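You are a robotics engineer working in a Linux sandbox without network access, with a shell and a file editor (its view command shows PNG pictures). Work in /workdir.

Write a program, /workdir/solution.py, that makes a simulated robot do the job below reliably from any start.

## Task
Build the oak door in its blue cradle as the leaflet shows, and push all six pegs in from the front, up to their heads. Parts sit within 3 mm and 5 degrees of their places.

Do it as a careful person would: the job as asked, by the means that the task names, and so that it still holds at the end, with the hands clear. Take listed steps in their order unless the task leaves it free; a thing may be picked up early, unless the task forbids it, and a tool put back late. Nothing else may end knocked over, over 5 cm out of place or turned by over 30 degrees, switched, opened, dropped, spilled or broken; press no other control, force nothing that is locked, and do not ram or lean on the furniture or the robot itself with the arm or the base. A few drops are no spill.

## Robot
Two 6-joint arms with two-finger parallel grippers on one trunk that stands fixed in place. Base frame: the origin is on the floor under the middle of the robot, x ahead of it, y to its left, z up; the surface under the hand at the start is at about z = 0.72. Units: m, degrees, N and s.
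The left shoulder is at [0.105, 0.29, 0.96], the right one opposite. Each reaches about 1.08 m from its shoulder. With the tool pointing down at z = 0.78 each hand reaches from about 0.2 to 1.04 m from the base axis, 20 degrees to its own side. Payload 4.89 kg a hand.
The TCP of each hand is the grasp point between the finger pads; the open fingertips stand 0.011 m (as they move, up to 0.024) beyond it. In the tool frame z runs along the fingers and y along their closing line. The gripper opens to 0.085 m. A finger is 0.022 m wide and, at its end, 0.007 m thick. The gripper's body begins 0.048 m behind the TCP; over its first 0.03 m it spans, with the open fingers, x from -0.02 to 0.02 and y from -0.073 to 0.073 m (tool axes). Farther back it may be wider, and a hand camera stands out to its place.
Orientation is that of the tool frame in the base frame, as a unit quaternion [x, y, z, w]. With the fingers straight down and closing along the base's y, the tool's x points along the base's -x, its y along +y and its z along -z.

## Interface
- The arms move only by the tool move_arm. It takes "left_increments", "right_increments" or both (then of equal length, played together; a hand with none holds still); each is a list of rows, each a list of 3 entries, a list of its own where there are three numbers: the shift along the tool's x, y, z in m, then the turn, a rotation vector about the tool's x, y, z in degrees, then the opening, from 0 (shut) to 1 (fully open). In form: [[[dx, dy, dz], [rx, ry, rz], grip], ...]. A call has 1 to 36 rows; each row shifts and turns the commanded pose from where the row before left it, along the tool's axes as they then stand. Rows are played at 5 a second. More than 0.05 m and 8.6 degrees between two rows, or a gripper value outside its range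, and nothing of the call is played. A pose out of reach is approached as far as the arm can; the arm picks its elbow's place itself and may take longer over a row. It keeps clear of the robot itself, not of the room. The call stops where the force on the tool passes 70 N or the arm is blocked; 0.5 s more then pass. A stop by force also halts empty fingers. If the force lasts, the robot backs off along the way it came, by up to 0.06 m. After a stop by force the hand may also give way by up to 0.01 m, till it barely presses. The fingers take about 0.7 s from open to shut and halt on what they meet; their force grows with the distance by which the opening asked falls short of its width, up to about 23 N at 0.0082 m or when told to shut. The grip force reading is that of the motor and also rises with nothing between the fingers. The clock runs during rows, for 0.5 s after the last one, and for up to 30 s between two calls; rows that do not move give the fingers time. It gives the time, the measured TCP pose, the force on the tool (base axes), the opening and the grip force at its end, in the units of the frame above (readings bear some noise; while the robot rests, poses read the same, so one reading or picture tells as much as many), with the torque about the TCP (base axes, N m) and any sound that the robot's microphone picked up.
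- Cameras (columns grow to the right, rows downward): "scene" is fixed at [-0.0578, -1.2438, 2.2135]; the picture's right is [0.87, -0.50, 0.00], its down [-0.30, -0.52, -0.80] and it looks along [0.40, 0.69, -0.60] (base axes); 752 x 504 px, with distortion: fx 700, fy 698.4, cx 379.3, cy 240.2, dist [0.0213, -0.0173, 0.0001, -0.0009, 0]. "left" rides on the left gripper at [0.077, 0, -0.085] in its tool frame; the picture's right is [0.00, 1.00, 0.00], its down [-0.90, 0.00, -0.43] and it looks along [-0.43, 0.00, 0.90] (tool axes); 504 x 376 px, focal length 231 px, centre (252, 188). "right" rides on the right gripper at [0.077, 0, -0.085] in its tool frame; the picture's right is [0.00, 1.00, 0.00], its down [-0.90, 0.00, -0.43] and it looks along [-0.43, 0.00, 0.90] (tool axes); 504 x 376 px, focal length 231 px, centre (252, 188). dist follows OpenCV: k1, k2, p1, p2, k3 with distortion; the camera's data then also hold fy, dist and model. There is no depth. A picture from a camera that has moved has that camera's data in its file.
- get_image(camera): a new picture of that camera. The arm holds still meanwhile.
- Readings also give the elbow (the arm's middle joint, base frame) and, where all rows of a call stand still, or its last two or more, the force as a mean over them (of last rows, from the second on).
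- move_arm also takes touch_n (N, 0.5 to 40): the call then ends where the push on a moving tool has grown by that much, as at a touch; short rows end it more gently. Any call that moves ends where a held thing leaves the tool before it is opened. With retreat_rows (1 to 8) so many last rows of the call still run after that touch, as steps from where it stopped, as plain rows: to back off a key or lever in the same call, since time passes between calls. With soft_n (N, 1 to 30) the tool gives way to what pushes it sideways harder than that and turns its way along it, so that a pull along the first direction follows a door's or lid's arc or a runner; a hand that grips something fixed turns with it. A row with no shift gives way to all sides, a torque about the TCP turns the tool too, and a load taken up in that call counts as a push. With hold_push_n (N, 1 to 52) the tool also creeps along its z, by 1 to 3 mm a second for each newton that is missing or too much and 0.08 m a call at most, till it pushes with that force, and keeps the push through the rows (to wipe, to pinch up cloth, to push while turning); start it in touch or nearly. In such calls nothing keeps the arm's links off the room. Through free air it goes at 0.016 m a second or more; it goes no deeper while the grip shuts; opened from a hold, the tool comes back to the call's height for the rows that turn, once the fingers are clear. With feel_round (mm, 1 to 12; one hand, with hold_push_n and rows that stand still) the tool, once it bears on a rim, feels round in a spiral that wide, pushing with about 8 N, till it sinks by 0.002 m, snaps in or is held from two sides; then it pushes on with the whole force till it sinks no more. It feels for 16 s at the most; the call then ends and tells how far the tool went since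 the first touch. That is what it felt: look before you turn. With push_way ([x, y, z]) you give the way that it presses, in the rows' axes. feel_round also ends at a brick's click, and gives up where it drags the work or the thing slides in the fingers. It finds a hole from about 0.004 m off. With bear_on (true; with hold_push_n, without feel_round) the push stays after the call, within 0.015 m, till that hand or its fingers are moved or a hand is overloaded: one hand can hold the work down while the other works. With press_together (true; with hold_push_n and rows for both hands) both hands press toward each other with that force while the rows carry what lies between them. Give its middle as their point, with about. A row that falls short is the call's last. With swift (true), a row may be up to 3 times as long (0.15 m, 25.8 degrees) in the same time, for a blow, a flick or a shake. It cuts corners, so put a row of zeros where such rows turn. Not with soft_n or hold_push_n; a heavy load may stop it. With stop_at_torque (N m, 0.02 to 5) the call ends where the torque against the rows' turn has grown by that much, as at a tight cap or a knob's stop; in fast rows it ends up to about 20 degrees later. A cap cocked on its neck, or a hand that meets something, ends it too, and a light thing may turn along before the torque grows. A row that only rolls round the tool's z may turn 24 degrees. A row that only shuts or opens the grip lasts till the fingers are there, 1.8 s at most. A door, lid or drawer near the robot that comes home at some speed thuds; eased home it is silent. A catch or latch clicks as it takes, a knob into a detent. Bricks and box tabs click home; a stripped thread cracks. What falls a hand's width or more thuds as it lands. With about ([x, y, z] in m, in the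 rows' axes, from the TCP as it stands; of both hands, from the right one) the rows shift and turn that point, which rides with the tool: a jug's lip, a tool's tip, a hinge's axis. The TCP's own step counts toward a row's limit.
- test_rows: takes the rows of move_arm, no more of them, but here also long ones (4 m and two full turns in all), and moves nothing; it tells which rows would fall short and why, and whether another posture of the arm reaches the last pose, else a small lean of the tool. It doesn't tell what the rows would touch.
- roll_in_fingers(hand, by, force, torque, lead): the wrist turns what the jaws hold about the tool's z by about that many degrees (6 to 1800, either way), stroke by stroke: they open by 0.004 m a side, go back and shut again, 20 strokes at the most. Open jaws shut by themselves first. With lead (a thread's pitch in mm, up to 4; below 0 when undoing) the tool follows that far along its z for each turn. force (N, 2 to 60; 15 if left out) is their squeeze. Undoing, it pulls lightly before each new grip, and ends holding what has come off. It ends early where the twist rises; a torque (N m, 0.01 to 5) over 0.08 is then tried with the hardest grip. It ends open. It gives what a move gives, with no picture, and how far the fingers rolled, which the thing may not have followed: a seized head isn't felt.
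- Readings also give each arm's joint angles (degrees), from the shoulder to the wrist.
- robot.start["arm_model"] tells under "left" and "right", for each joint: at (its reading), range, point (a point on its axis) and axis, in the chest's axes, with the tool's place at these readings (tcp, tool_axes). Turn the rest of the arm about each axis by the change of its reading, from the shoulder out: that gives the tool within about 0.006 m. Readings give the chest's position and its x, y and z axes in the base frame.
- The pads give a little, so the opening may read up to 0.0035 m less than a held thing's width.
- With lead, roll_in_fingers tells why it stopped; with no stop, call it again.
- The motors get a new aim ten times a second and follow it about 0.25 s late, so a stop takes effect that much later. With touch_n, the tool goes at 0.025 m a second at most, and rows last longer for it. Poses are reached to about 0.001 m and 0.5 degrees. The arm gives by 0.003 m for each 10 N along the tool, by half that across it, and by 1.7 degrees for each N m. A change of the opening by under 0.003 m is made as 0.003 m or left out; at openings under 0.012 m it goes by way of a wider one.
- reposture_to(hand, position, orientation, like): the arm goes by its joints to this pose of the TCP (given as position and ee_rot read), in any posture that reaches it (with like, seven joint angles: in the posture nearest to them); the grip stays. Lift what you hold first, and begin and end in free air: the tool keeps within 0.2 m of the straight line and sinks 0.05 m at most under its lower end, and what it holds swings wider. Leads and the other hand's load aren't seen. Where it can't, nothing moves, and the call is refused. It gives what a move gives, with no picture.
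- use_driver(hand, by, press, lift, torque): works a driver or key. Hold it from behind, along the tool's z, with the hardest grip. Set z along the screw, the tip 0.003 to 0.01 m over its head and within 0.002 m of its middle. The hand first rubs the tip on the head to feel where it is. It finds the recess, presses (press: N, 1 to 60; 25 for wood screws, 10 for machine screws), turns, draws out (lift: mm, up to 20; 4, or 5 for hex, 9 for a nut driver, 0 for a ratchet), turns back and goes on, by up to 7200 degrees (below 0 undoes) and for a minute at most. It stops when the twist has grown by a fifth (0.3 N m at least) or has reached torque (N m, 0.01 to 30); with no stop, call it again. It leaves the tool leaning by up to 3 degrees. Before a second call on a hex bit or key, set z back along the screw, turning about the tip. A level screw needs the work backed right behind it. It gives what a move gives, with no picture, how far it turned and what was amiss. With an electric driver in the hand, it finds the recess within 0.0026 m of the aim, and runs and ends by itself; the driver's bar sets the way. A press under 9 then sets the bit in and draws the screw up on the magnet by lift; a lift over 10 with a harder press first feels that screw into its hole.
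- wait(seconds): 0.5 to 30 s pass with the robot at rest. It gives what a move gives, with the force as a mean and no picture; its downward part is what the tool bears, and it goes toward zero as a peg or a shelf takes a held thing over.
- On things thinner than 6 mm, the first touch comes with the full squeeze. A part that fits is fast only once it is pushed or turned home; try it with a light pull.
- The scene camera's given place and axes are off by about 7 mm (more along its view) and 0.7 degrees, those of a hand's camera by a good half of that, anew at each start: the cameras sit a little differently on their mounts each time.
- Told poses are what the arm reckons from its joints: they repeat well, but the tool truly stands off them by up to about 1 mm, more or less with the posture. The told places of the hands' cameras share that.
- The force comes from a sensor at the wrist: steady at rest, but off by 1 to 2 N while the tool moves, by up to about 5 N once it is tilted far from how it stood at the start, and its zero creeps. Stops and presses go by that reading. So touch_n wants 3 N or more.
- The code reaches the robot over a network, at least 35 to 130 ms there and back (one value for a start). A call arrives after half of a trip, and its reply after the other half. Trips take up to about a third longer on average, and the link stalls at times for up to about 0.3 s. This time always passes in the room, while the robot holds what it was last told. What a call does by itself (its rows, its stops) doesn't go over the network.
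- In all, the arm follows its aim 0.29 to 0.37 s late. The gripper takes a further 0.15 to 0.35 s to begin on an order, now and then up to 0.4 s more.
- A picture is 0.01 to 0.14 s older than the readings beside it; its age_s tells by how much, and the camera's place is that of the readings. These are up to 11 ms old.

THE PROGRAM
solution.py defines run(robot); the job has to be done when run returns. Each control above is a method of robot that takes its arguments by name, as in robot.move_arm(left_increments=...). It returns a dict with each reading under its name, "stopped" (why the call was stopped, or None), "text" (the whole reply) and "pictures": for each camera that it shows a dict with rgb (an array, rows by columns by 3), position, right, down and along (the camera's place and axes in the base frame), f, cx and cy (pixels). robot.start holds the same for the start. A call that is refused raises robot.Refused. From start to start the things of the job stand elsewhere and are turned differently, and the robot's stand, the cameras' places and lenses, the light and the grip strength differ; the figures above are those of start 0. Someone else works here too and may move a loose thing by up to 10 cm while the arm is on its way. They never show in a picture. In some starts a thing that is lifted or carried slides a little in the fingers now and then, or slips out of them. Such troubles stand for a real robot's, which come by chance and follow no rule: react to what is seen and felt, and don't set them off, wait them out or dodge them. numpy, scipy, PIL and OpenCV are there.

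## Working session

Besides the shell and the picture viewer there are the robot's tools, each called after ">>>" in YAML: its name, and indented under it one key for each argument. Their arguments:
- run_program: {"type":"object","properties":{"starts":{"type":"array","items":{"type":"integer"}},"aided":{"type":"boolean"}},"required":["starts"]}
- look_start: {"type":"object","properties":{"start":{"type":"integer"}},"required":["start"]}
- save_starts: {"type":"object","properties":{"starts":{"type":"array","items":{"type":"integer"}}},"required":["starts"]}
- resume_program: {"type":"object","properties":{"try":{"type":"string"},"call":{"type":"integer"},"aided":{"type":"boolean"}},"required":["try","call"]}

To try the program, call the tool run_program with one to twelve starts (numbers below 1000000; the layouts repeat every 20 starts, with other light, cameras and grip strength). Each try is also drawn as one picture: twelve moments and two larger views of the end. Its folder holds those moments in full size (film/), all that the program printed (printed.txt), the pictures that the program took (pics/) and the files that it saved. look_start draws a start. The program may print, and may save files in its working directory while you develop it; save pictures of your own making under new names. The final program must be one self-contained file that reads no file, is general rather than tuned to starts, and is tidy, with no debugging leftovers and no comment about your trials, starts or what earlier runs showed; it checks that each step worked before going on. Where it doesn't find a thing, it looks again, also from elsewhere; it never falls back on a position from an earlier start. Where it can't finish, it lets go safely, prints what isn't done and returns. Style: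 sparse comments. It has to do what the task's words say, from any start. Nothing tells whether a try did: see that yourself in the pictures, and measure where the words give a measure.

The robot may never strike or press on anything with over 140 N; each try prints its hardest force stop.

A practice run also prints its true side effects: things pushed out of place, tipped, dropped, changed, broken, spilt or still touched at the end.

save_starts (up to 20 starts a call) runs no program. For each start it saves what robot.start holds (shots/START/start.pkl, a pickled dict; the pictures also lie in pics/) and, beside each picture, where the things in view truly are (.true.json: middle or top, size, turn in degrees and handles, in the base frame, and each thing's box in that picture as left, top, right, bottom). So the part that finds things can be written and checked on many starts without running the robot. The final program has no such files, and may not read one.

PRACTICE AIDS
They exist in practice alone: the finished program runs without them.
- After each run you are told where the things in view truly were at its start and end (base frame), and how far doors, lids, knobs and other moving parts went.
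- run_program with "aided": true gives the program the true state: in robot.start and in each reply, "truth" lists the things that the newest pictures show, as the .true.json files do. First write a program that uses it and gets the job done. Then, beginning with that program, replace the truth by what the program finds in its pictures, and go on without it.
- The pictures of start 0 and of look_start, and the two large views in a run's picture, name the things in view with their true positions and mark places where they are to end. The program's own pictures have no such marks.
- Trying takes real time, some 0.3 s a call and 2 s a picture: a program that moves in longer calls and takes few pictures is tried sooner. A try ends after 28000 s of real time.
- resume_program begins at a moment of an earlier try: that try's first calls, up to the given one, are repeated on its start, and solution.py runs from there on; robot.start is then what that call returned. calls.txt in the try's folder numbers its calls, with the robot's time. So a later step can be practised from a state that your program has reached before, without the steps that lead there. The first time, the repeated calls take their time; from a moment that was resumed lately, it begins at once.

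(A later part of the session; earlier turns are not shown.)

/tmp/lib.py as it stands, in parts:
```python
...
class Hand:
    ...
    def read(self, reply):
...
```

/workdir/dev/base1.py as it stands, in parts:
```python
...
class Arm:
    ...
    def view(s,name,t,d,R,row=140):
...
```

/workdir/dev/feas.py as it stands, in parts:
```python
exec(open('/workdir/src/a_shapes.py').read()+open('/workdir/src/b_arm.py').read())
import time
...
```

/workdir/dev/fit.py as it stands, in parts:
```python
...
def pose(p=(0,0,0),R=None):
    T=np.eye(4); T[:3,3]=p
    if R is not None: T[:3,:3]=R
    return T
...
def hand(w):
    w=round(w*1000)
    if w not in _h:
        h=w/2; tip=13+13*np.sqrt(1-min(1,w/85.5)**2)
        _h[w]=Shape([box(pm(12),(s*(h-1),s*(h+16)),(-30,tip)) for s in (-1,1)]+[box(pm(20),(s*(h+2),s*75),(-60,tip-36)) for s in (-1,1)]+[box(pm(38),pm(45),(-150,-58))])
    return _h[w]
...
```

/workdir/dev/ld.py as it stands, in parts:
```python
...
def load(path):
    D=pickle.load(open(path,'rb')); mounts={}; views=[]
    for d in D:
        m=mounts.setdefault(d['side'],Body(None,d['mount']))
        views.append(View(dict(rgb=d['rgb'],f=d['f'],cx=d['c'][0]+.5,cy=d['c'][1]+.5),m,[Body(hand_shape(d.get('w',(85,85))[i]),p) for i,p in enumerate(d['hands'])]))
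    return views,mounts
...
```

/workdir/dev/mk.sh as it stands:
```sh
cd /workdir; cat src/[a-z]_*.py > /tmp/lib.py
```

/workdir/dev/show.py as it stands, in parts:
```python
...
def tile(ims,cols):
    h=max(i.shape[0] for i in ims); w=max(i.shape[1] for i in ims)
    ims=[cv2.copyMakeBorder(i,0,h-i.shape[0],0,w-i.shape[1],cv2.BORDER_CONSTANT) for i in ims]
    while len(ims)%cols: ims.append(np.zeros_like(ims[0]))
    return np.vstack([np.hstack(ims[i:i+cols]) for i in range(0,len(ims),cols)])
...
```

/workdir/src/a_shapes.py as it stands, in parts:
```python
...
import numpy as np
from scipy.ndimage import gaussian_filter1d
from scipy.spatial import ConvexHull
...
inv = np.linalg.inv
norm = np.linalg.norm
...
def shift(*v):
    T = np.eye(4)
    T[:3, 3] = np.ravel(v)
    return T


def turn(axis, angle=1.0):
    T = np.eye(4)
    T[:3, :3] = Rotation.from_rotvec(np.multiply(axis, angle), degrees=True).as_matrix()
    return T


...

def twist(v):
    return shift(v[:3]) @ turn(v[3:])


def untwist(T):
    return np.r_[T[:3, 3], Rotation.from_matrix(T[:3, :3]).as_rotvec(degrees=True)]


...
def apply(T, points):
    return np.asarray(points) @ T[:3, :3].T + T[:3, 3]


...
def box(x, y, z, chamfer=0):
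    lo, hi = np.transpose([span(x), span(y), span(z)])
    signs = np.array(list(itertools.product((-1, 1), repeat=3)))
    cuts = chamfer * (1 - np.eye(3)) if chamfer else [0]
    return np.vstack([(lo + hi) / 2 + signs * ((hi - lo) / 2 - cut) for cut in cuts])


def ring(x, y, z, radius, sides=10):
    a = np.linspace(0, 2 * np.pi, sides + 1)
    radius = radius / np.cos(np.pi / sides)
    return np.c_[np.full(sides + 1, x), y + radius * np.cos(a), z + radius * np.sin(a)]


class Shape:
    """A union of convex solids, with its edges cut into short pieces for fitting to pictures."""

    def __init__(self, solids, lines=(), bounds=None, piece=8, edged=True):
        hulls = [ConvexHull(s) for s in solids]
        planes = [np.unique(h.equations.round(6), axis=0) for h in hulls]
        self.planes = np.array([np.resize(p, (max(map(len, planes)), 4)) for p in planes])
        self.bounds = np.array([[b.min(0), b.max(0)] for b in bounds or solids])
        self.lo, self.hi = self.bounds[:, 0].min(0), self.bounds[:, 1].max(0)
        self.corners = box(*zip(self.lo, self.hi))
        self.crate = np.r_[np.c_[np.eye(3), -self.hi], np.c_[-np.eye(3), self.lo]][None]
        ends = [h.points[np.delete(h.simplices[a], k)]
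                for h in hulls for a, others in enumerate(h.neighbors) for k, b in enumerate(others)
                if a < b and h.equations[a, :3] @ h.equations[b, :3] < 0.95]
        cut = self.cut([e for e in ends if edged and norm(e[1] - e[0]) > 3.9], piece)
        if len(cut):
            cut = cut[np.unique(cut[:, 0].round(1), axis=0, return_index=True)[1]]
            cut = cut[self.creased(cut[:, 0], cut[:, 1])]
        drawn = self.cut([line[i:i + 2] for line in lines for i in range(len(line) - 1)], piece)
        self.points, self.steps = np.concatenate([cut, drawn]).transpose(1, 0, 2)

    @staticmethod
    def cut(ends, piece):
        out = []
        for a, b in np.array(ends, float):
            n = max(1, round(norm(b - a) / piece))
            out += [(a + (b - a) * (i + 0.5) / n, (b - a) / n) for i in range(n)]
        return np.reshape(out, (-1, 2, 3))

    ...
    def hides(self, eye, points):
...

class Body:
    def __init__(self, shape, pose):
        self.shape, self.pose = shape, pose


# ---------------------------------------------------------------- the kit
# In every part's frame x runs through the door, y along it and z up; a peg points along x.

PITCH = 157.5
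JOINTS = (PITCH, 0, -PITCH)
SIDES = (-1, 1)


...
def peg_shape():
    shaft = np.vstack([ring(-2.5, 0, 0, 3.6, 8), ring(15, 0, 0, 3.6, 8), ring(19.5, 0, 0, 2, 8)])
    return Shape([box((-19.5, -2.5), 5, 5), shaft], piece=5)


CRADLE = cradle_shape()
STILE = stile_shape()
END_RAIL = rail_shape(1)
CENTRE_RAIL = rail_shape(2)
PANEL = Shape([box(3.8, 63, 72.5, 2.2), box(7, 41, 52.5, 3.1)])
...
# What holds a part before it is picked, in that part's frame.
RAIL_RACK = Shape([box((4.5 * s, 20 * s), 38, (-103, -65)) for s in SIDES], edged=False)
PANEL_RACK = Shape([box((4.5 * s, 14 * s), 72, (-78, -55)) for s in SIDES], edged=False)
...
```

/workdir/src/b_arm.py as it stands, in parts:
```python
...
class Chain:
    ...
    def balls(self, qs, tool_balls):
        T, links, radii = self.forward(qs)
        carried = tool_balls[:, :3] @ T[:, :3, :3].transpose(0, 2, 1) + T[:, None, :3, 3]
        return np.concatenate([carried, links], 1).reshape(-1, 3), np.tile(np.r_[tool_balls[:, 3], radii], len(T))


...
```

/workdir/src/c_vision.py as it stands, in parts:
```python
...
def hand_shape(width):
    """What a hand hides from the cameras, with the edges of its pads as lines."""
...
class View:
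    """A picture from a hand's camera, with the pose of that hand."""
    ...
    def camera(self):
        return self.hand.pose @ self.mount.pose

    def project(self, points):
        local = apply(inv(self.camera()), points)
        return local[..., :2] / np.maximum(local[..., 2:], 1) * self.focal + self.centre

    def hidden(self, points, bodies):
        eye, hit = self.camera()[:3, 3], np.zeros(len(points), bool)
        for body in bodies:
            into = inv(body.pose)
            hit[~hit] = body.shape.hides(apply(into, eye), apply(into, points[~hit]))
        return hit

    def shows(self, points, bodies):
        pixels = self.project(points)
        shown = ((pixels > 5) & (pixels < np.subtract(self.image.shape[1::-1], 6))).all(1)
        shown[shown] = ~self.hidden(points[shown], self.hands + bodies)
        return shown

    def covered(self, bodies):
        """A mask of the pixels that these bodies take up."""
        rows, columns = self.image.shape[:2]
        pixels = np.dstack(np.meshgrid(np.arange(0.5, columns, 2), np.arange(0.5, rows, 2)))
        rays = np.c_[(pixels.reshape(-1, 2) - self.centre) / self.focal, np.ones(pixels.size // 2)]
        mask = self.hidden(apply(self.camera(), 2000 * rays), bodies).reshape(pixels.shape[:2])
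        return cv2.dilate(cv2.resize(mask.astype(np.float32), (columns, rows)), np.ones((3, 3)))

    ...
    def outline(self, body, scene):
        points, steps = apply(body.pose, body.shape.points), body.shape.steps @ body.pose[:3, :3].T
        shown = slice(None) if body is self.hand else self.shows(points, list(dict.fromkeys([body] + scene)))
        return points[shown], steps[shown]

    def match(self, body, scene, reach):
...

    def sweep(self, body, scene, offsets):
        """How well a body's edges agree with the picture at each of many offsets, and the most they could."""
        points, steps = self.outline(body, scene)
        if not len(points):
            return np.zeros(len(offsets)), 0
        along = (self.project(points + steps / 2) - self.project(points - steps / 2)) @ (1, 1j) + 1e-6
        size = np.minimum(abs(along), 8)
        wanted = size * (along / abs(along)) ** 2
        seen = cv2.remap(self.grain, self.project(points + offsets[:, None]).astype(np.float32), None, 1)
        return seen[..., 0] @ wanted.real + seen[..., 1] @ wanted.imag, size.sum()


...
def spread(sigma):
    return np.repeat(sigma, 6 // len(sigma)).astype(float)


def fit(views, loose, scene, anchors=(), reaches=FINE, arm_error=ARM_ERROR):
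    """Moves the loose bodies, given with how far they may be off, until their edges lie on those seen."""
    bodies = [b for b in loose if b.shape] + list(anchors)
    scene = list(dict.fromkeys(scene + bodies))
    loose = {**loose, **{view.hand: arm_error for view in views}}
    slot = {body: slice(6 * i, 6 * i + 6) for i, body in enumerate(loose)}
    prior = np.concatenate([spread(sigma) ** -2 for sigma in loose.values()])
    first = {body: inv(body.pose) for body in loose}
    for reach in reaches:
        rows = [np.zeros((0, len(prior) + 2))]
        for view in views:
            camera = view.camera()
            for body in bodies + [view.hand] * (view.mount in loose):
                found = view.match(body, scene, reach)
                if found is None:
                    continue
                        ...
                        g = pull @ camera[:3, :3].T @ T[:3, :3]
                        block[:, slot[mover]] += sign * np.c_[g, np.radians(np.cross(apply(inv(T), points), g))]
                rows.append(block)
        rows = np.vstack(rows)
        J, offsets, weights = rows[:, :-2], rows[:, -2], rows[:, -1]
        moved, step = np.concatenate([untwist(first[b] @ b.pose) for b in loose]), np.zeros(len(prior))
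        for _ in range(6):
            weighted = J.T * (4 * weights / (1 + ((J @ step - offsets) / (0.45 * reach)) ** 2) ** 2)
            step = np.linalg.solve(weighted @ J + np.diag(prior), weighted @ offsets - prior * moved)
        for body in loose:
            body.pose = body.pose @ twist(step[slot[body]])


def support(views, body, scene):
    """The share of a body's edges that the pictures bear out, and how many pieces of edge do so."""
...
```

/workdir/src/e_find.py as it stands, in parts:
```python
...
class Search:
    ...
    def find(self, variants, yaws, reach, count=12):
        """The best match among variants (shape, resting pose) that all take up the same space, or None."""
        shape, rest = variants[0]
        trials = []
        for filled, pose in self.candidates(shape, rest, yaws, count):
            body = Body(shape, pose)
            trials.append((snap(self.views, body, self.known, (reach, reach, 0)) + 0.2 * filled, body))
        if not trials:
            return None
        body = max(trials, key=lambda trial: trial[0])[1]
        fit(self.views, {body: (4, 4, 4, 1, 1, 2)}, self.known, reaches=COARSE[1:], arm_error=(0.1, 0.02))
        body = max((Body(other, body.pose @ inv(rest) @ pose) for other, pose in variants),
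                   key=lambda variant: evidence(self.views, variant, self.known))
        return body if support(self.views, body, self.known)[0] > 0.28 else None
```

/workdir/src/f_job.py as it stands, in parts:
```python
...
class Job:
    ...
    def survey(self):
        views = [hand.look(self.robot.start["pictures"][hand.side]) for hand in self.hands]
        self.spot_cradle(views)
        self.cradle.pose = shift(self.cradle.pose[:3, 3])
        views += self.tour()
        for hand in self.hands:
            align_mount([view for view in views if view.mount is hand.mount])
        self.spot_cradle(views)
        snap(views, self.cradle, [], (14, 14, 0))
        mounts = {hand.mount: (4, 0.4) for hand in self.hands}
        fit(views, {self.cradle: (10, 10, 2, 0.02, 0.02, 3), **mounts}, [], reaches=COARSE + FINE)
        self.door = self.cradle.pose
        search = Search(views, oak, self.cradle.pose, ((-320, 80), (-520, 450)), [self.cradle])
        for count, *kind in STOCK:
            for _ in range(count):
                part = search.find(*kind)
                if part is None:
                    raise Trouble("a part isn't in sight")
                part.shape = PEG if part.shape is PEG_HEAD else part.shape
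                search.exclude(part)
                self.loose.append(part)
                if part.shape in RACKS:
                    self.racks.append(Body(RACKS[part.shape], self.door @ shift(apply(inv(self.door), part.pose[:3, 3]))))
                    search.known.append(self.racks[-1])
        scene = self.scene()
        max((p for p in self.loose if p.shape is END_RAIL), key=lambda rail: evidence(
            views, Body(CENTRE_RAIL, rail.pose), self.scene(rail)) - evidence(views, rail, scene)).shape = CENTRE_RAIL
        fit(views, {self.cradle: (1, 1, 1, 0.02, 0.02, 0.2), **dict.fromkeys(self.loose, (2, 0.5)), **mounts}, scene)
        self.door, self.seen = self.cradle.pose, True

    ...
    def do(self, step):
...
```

View /workdir/v/a.png

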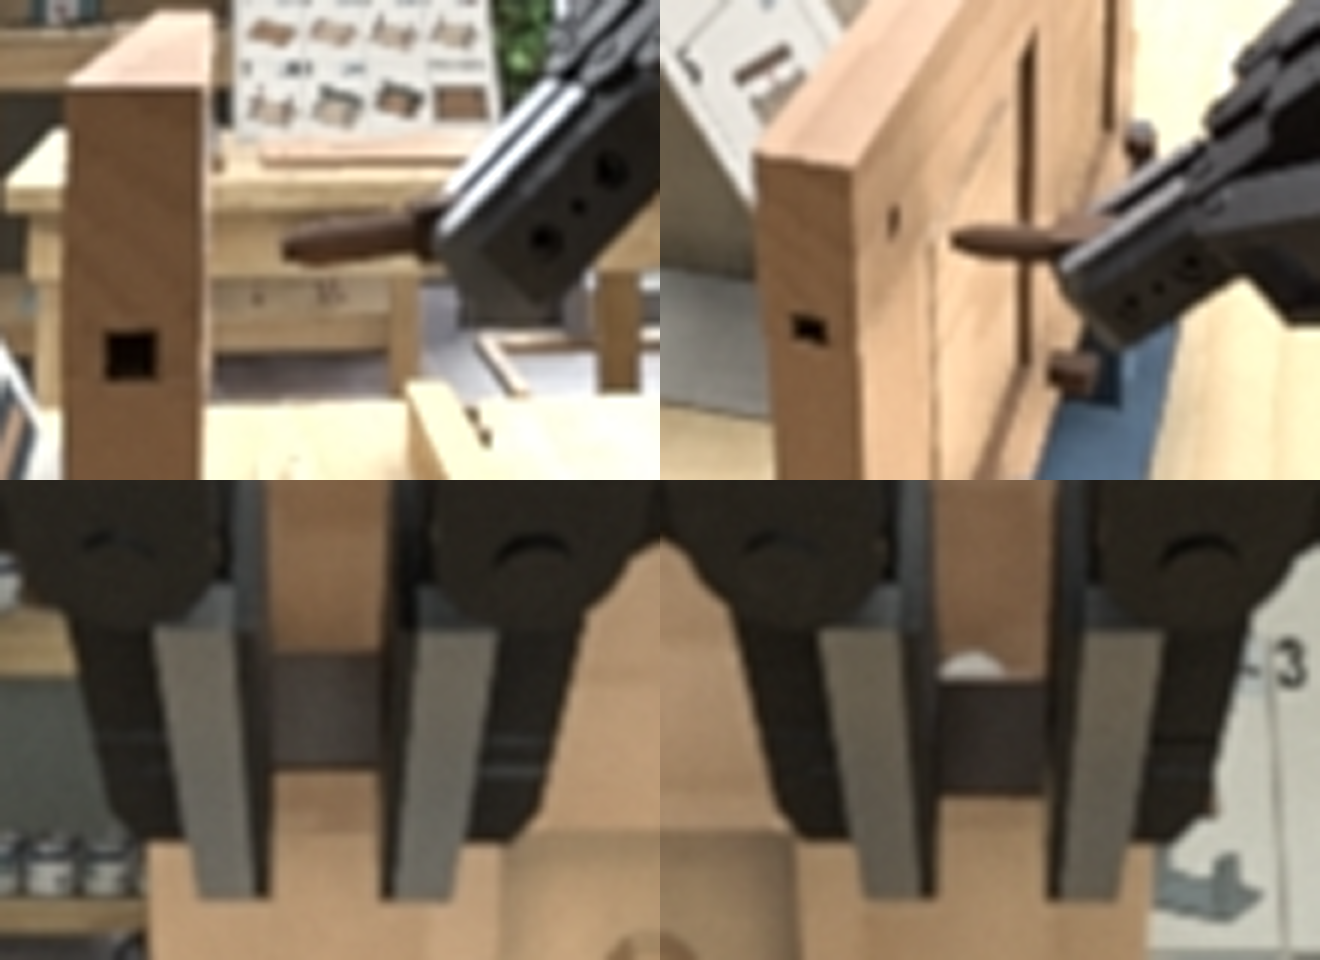

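```bash
cd /workdir && python3 - <<'E'
import re
def sub(path,a,b,n=1):
    s=open(path).read(); assert s.count(a)>=1,(path,a); open(path,'w').write(s.replace(a,b) if n==0 else s.replace(a,b,n))
A='src/a_shapes.py'
sub(A,'''def twist(v):
    return shift(v[:3]) @ turn(v[3:])
''','''def twist(v):
    """The pose for a shift and a rotation vector, or for each row of them."""
    v = np.asarray(v, float)
    T = np.tile(np.eye(4), v.shape[:-1] + (1, 1))
    T[..., :3, :3], T[..., :3, 3] = Rotation.from_rotvec(v[..., 3:], degrees=True).as_matrix(), v[..., :3]
    return T
''')
sub(A,'''    return np.asarray(points) @ T[:3, :3].T + T[:3, 3]
''','''    return np.asarray(points) @ T[..., :3, :3].swapaxes(-1, -2) + (T[:3, 3] if T.ndim == 2 else T[:, None, :3, 3])
''')
sub(A,'''def __init__(self, solids, lines=(), bounds=None, piece=8, edged=True):''','''def __init__(self, solids, lines=(), bounds=None, piece=8, edged=None, profile=()):''')
sub(A,'''                for h in hulls for a, others''','''                for h in hulls[:edged] for a, others''')
sub(A,'''if edged and norm(e[1]''','''if norm(e[1]''')
sub(A,'''        self.points, self.steps = np.concatenate([cut, drawn]).transpose(1, 0, 2)
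''','''        rings = [ring(x, 0, 0, radius, 16)[1:] for x, radius in profile]
        turned = self.cut([end for a, b in zip(rings, rings[1:]) for end in zip(a, b)], piece)
        self.points, self.steps = np.concatenate([cut, drawn, turned]).transpose(1, 0, 2)
        # A line along a turned surface shows only where the eye grazes it.
        normals = np.cross(turned[:, 1], np.cross(turned[:, 0], X))
        self.normals = np.r_[np.zeros((len(cut) + len(drawn), 3)), normals / norm(normals, axis=1, keepdims=True)]
''')
sub(A,'''    shaft = np.vstack([ring(-2.5, 0, 0, 3.6, 8), ring(15, 0, 0, 3.6, 8), ring(19.5, 0, 0, 2, 8)])
    return Shape([box((-19.5, -2.5), 5, 5), shaft], piece=5)
''','''    profile = [(-2.5, 3.5), (12.5, 3.5), (19.5, 2.1)]
    shaft = np.vstack([ring(x, 0, 0, radius - 0.3, 8) for x, radius in profile])
    return Shape([box((-19.5, -2.5), 5, 5), shaft], [ring(19.5, 0, 0, 2, 6)], piece=4, edged=1, profile=profile)
''')
sub(A,'edged=False','edged=0',0)
sub(A,'''class Body:
    def __init__(self, shape, pose):
        self.shape, self.pose = shape, pose
''','''class Body:
    def __init__(self, shape, pose):
        self.shape, self.pose = shape, pose


def hidden(eye, points, bodies):
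    hit = np.zeros(len(points), bool)
    for body in bodies:
        into = inv(body.pose)
        hit[~hit] = body.shape.hides(apply(into, eye), apply(into, points[~hit]))
    return hit
''')
B='src/b_arm.py'
sub(B,'''        carried = tool_balls[:, :3] @ T[:, :3, :3].transpose(0, 2, 1) + T[:, None, :3, 3]
        return np.concatenate([carried, links], 1).reshape(-1, 3), np.tile(np.r_[tool_balls[:, 3], radii], len(T))
''','''        centres = np.concatenate([apply(T, tool_balls[:, :3]), links], 1)
        return centres.reshape(-1, 3), np.tile(np.r_[tool_balls[:, 3], radii], len(T))
''')
C='src/c_vision.py'
sub(C,'edged=False','edged=0',0)
sub(C,'''    def hidden(self, points, bodies):
        eye, hit = self.camera()[:3, 3], np.zeros(len(points), bool)
        for body in bodies:
            into = inv(body.pose)
            hit[~hit] = body.shape.hides(apply(into, eye), apply(into, points[~hit]))
        return hit

''','''    def eye(self):
        return self.camera()[:3, 3]

''')
sub(C,'~self.hidden(points[shown]','~hidden(self.eye(), points[shown]')
sub(C,'self.hidden(apply(self.camera(), 2000','hidden(self.eye(), apply(self.camera(), 2000')
sub(C,'''        shown = slice(None) if body is self.hand else self.shows(points, list(dict.fromkeys([body] + scene)))
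        return points[shown], steps[shown]
''','''        rays = body.shape.points - apply(inv(body.pose), self.eye())
        shown = abs((rays * body.shape.normals).sum(1)) < 0.2 * norm(rays, axis=1)
        if body is not self.hand:
            shown[shown] = self.shows(points[shown], list(dict.fromkeys([body] + scene)))
        return points[shown], steps[shown]
''')
s=open(C).read(); i=s.index('    def sweep('); j=s.index('def fit(')
s=s[:i]+'''    def sweep(self, body, scene, motions):
        """How well a body's edges agree with the picture after each of many small motions, and the most they could."""
        points, steps = self.outline(body, scene)
        if not len(points):
            return np.zeros(len(motions)), 0
        along = (self.project(points + steps / 2) - self.project(points - steps / 2)) @ (1, 1j) + 1e-6
        size = np.minimum(abs(along), 8)
        wanted = size * (along / abs(along)) ** 2
        scores = []
        for some in np.array_split(motions, len(motions) // 2000 + 1):
            seen = cv2.remap(self.grain, self.project(apply(some, points)).astype(np.float32), None, cv2.INTER_LINEAR)
            scores.append(seen[..., 0] @ wanted.real + seen[..., 1] @ wanted.imag)
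        return np.concatenate(scores), size.sum()


def lattice(reach, step=2):
    """Twists on a grid round zero."""
    reach = np.r_[reach, np.zeros(6 - len(reach))]
    axes = [np.arange(-(r // s), r // s + 1) * s for r, s in zip(reach, np.broadcast_to(step, 6))]
    return np.stack(np.meshgrid(*axes), -1).reshape(-1, 6)


def snap(views, body, scene, twists, about=np.eye(4), reluctance=0):
    """Moves a body by the twist after which its edges agree best with the pictures, and tells how well they do."""
    motions = about @ twist(twists) @ inv(about)
    scores, most = map(sum, zip(*(view.sweep(body, scene, motions) for view in views)))
    sizes = norm(twists / (abs(twists).max(0) + 1e-6), axis=1)
    best = (scores - reluctance * sizes * (most + 1)).argmax()
    body.pose = motions[best] @ body.pose
    return scores[best] / (most + 40)


def evidence(views, body, scene):
    """Grows with each edge that the pictures show and shrinks with each that they don't."""
    score, most = map(sum, zip(*(view.sweep(body, scene, np.eye(4)[None]) for view in views)))
    return score[0] - 0.2 * most


def align_mount(views):
    """Shifts a camera on its mount until the finger pads show where they are."""
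    shifts = twist(lattice((11, 11, 20), 1))
    scores = sum(view.sweep(view.hand, [], view.camera() @ shifts @ inv(view.camera()))[0] for view in views)
    views[0].mount.pose = views[0].mount.pose @ inv(shifts[scores.argmax()])


def firmness(sigma, within=np.eye(4)):
    """Inverse covariance of a body's pose, from how far it may shift and turn in a frame that it stands within."""
    rates = np.array([untwist(within @ twist(1e-3 * way) @ inv(within)) for way in np.eye(6)]) * 1e3
    return rates / np.repeat(sigma, 6 // len(sigma)) ** 2 @ rates.T


'''+s[j:]
s=s.replace('''    prior = np.concatenate([spread(sigma) ** -2 for sigma in loose.values()])
''','''    prior = block_diag(*(sigma if np.ndim(sigma) == 2 else firmness(sigma) for sigma in loose.values()))
''').replace('weighted @ J + np.diag(prior), weighted @ offsets - prior * moved','weighted @ J + prior, weighted @ offsets - prior @ moved')
open(C,'w').write(s)
sub(A,'from scipy.ndimage','from scipy.linalg import block_diag\nfrom scipy.ndimage')
sub('src/e_find.py','self.known, (reach, reach, 0))','self.known, lattice((reach, reach)))')
sub('src/f_job.py','snap(views, self.cradle, [], (14, 14, 0))','snap(views, self.cradle, [], lattice((14, 14)))')
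E
sh dev/mk.sh
cat >> dev/ld.py <<'E'
def loadfit(path):
    d=pickle.load(open(path,'rb')); M={}
    V=[View(dict(rgb=v['rgb'],f=v['f'],cx=v['c'][0]+.5,cy=v['c'][1]+.5),M.setdefault(v['side'],Body(None,v['mount'])),[Body(hand_shape(w),p) for w,p in zip(v['w'],v['hands'])]) for v in d['views']]
    return V,[Body(globals()[n] if n else None,p) for n,p in d['bodies']],d
def zoom(view,bodies,scene,centre,half=(55,40),sc=6):
    im=cv2.resize(view.image.astype(np.uint8)[:,:,::-1],None,fx=sc,fy=sc,interpolation=cv2.INTER_CUBIC)
    for i,b in enumerate(bodies):
        P,D=view.outline(b,scene); a,c=[(view.project(P+q*.25*D)+.5)*sc-.5 for q in (-1,1)]
        for p,q in zip(a,c): cv2.line(im,tuple((p*16).astype(int)),tuple((q*16).astype(int)),(0,255,0) if i==0 else (255,255,0),1,cv2.LINE_AA,4)
    c=view.project(centre)*sc
    return cv2.rotate(cv2.getRectSubPix(im,(int(2*half[0]*sc),int(2*half[1]*sc)),tuple(map(float,c))),cv2.ROTATE_180)
E
cat > dev/x1.py <<'E'
exec(open('/workdir/dev/ld.py').read())
V=[]
for n in (2,3,4):
    v,B,d=loadfit(f'runs/011_start4/fit{n:03d}.pkl'); V+=v
    if n==2: bodies=B
peg=bodies[0]; C=[b for b in bodies if b.shape is CRADLE][0].pose; scene=bodies[1:]
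pad=V[0].hand.pose@shift(0,0,17)
t=time.time(); print(snap(V,peg,scene,lattice((5,0,5,0,25,0),(1,1,1,1,2,1)),pad,0.05),untwist(inv(C)@peg.pose),time.time()-t)
anch=[b for b in scene if b.shape in (STILE,END_RAIL,PANEL,CENTRE_RAIL,CRADLE)]
fit(V,{peg:firmness((2,.7,2,.7,5,.7),inv(pad)@peg.pose)},scene,anch); print(untwist(inv(C)@peg.pose),[support([v],peg,scene) for v in V])
ims=[zoom(v,[peg]+anch,scene,peg.pose[:3,3],(30,22),11) for v in V]
cv2.imwrite('v/a.png',np.vstack([np.hstack(ims[1:]),np.hstack([ims[0],ims[0]*0])]))
E
python3 dev/x1.py
```

```text
0.46321904202184677 [-43.8  157.32 243.89   0.12   5.78   0.04] 0.06211209297180176
[-43.81 157.62 242.96   0.04   6.01  -0.  ] [(np.float64(0.735906004679474), np.float64(5.151342032756318)), (np.float64(0.5198863506649526), np.float64(6.986264742583366)), (np.float64(0.7172628917290618), np.float64(6.801782983171144))]
```

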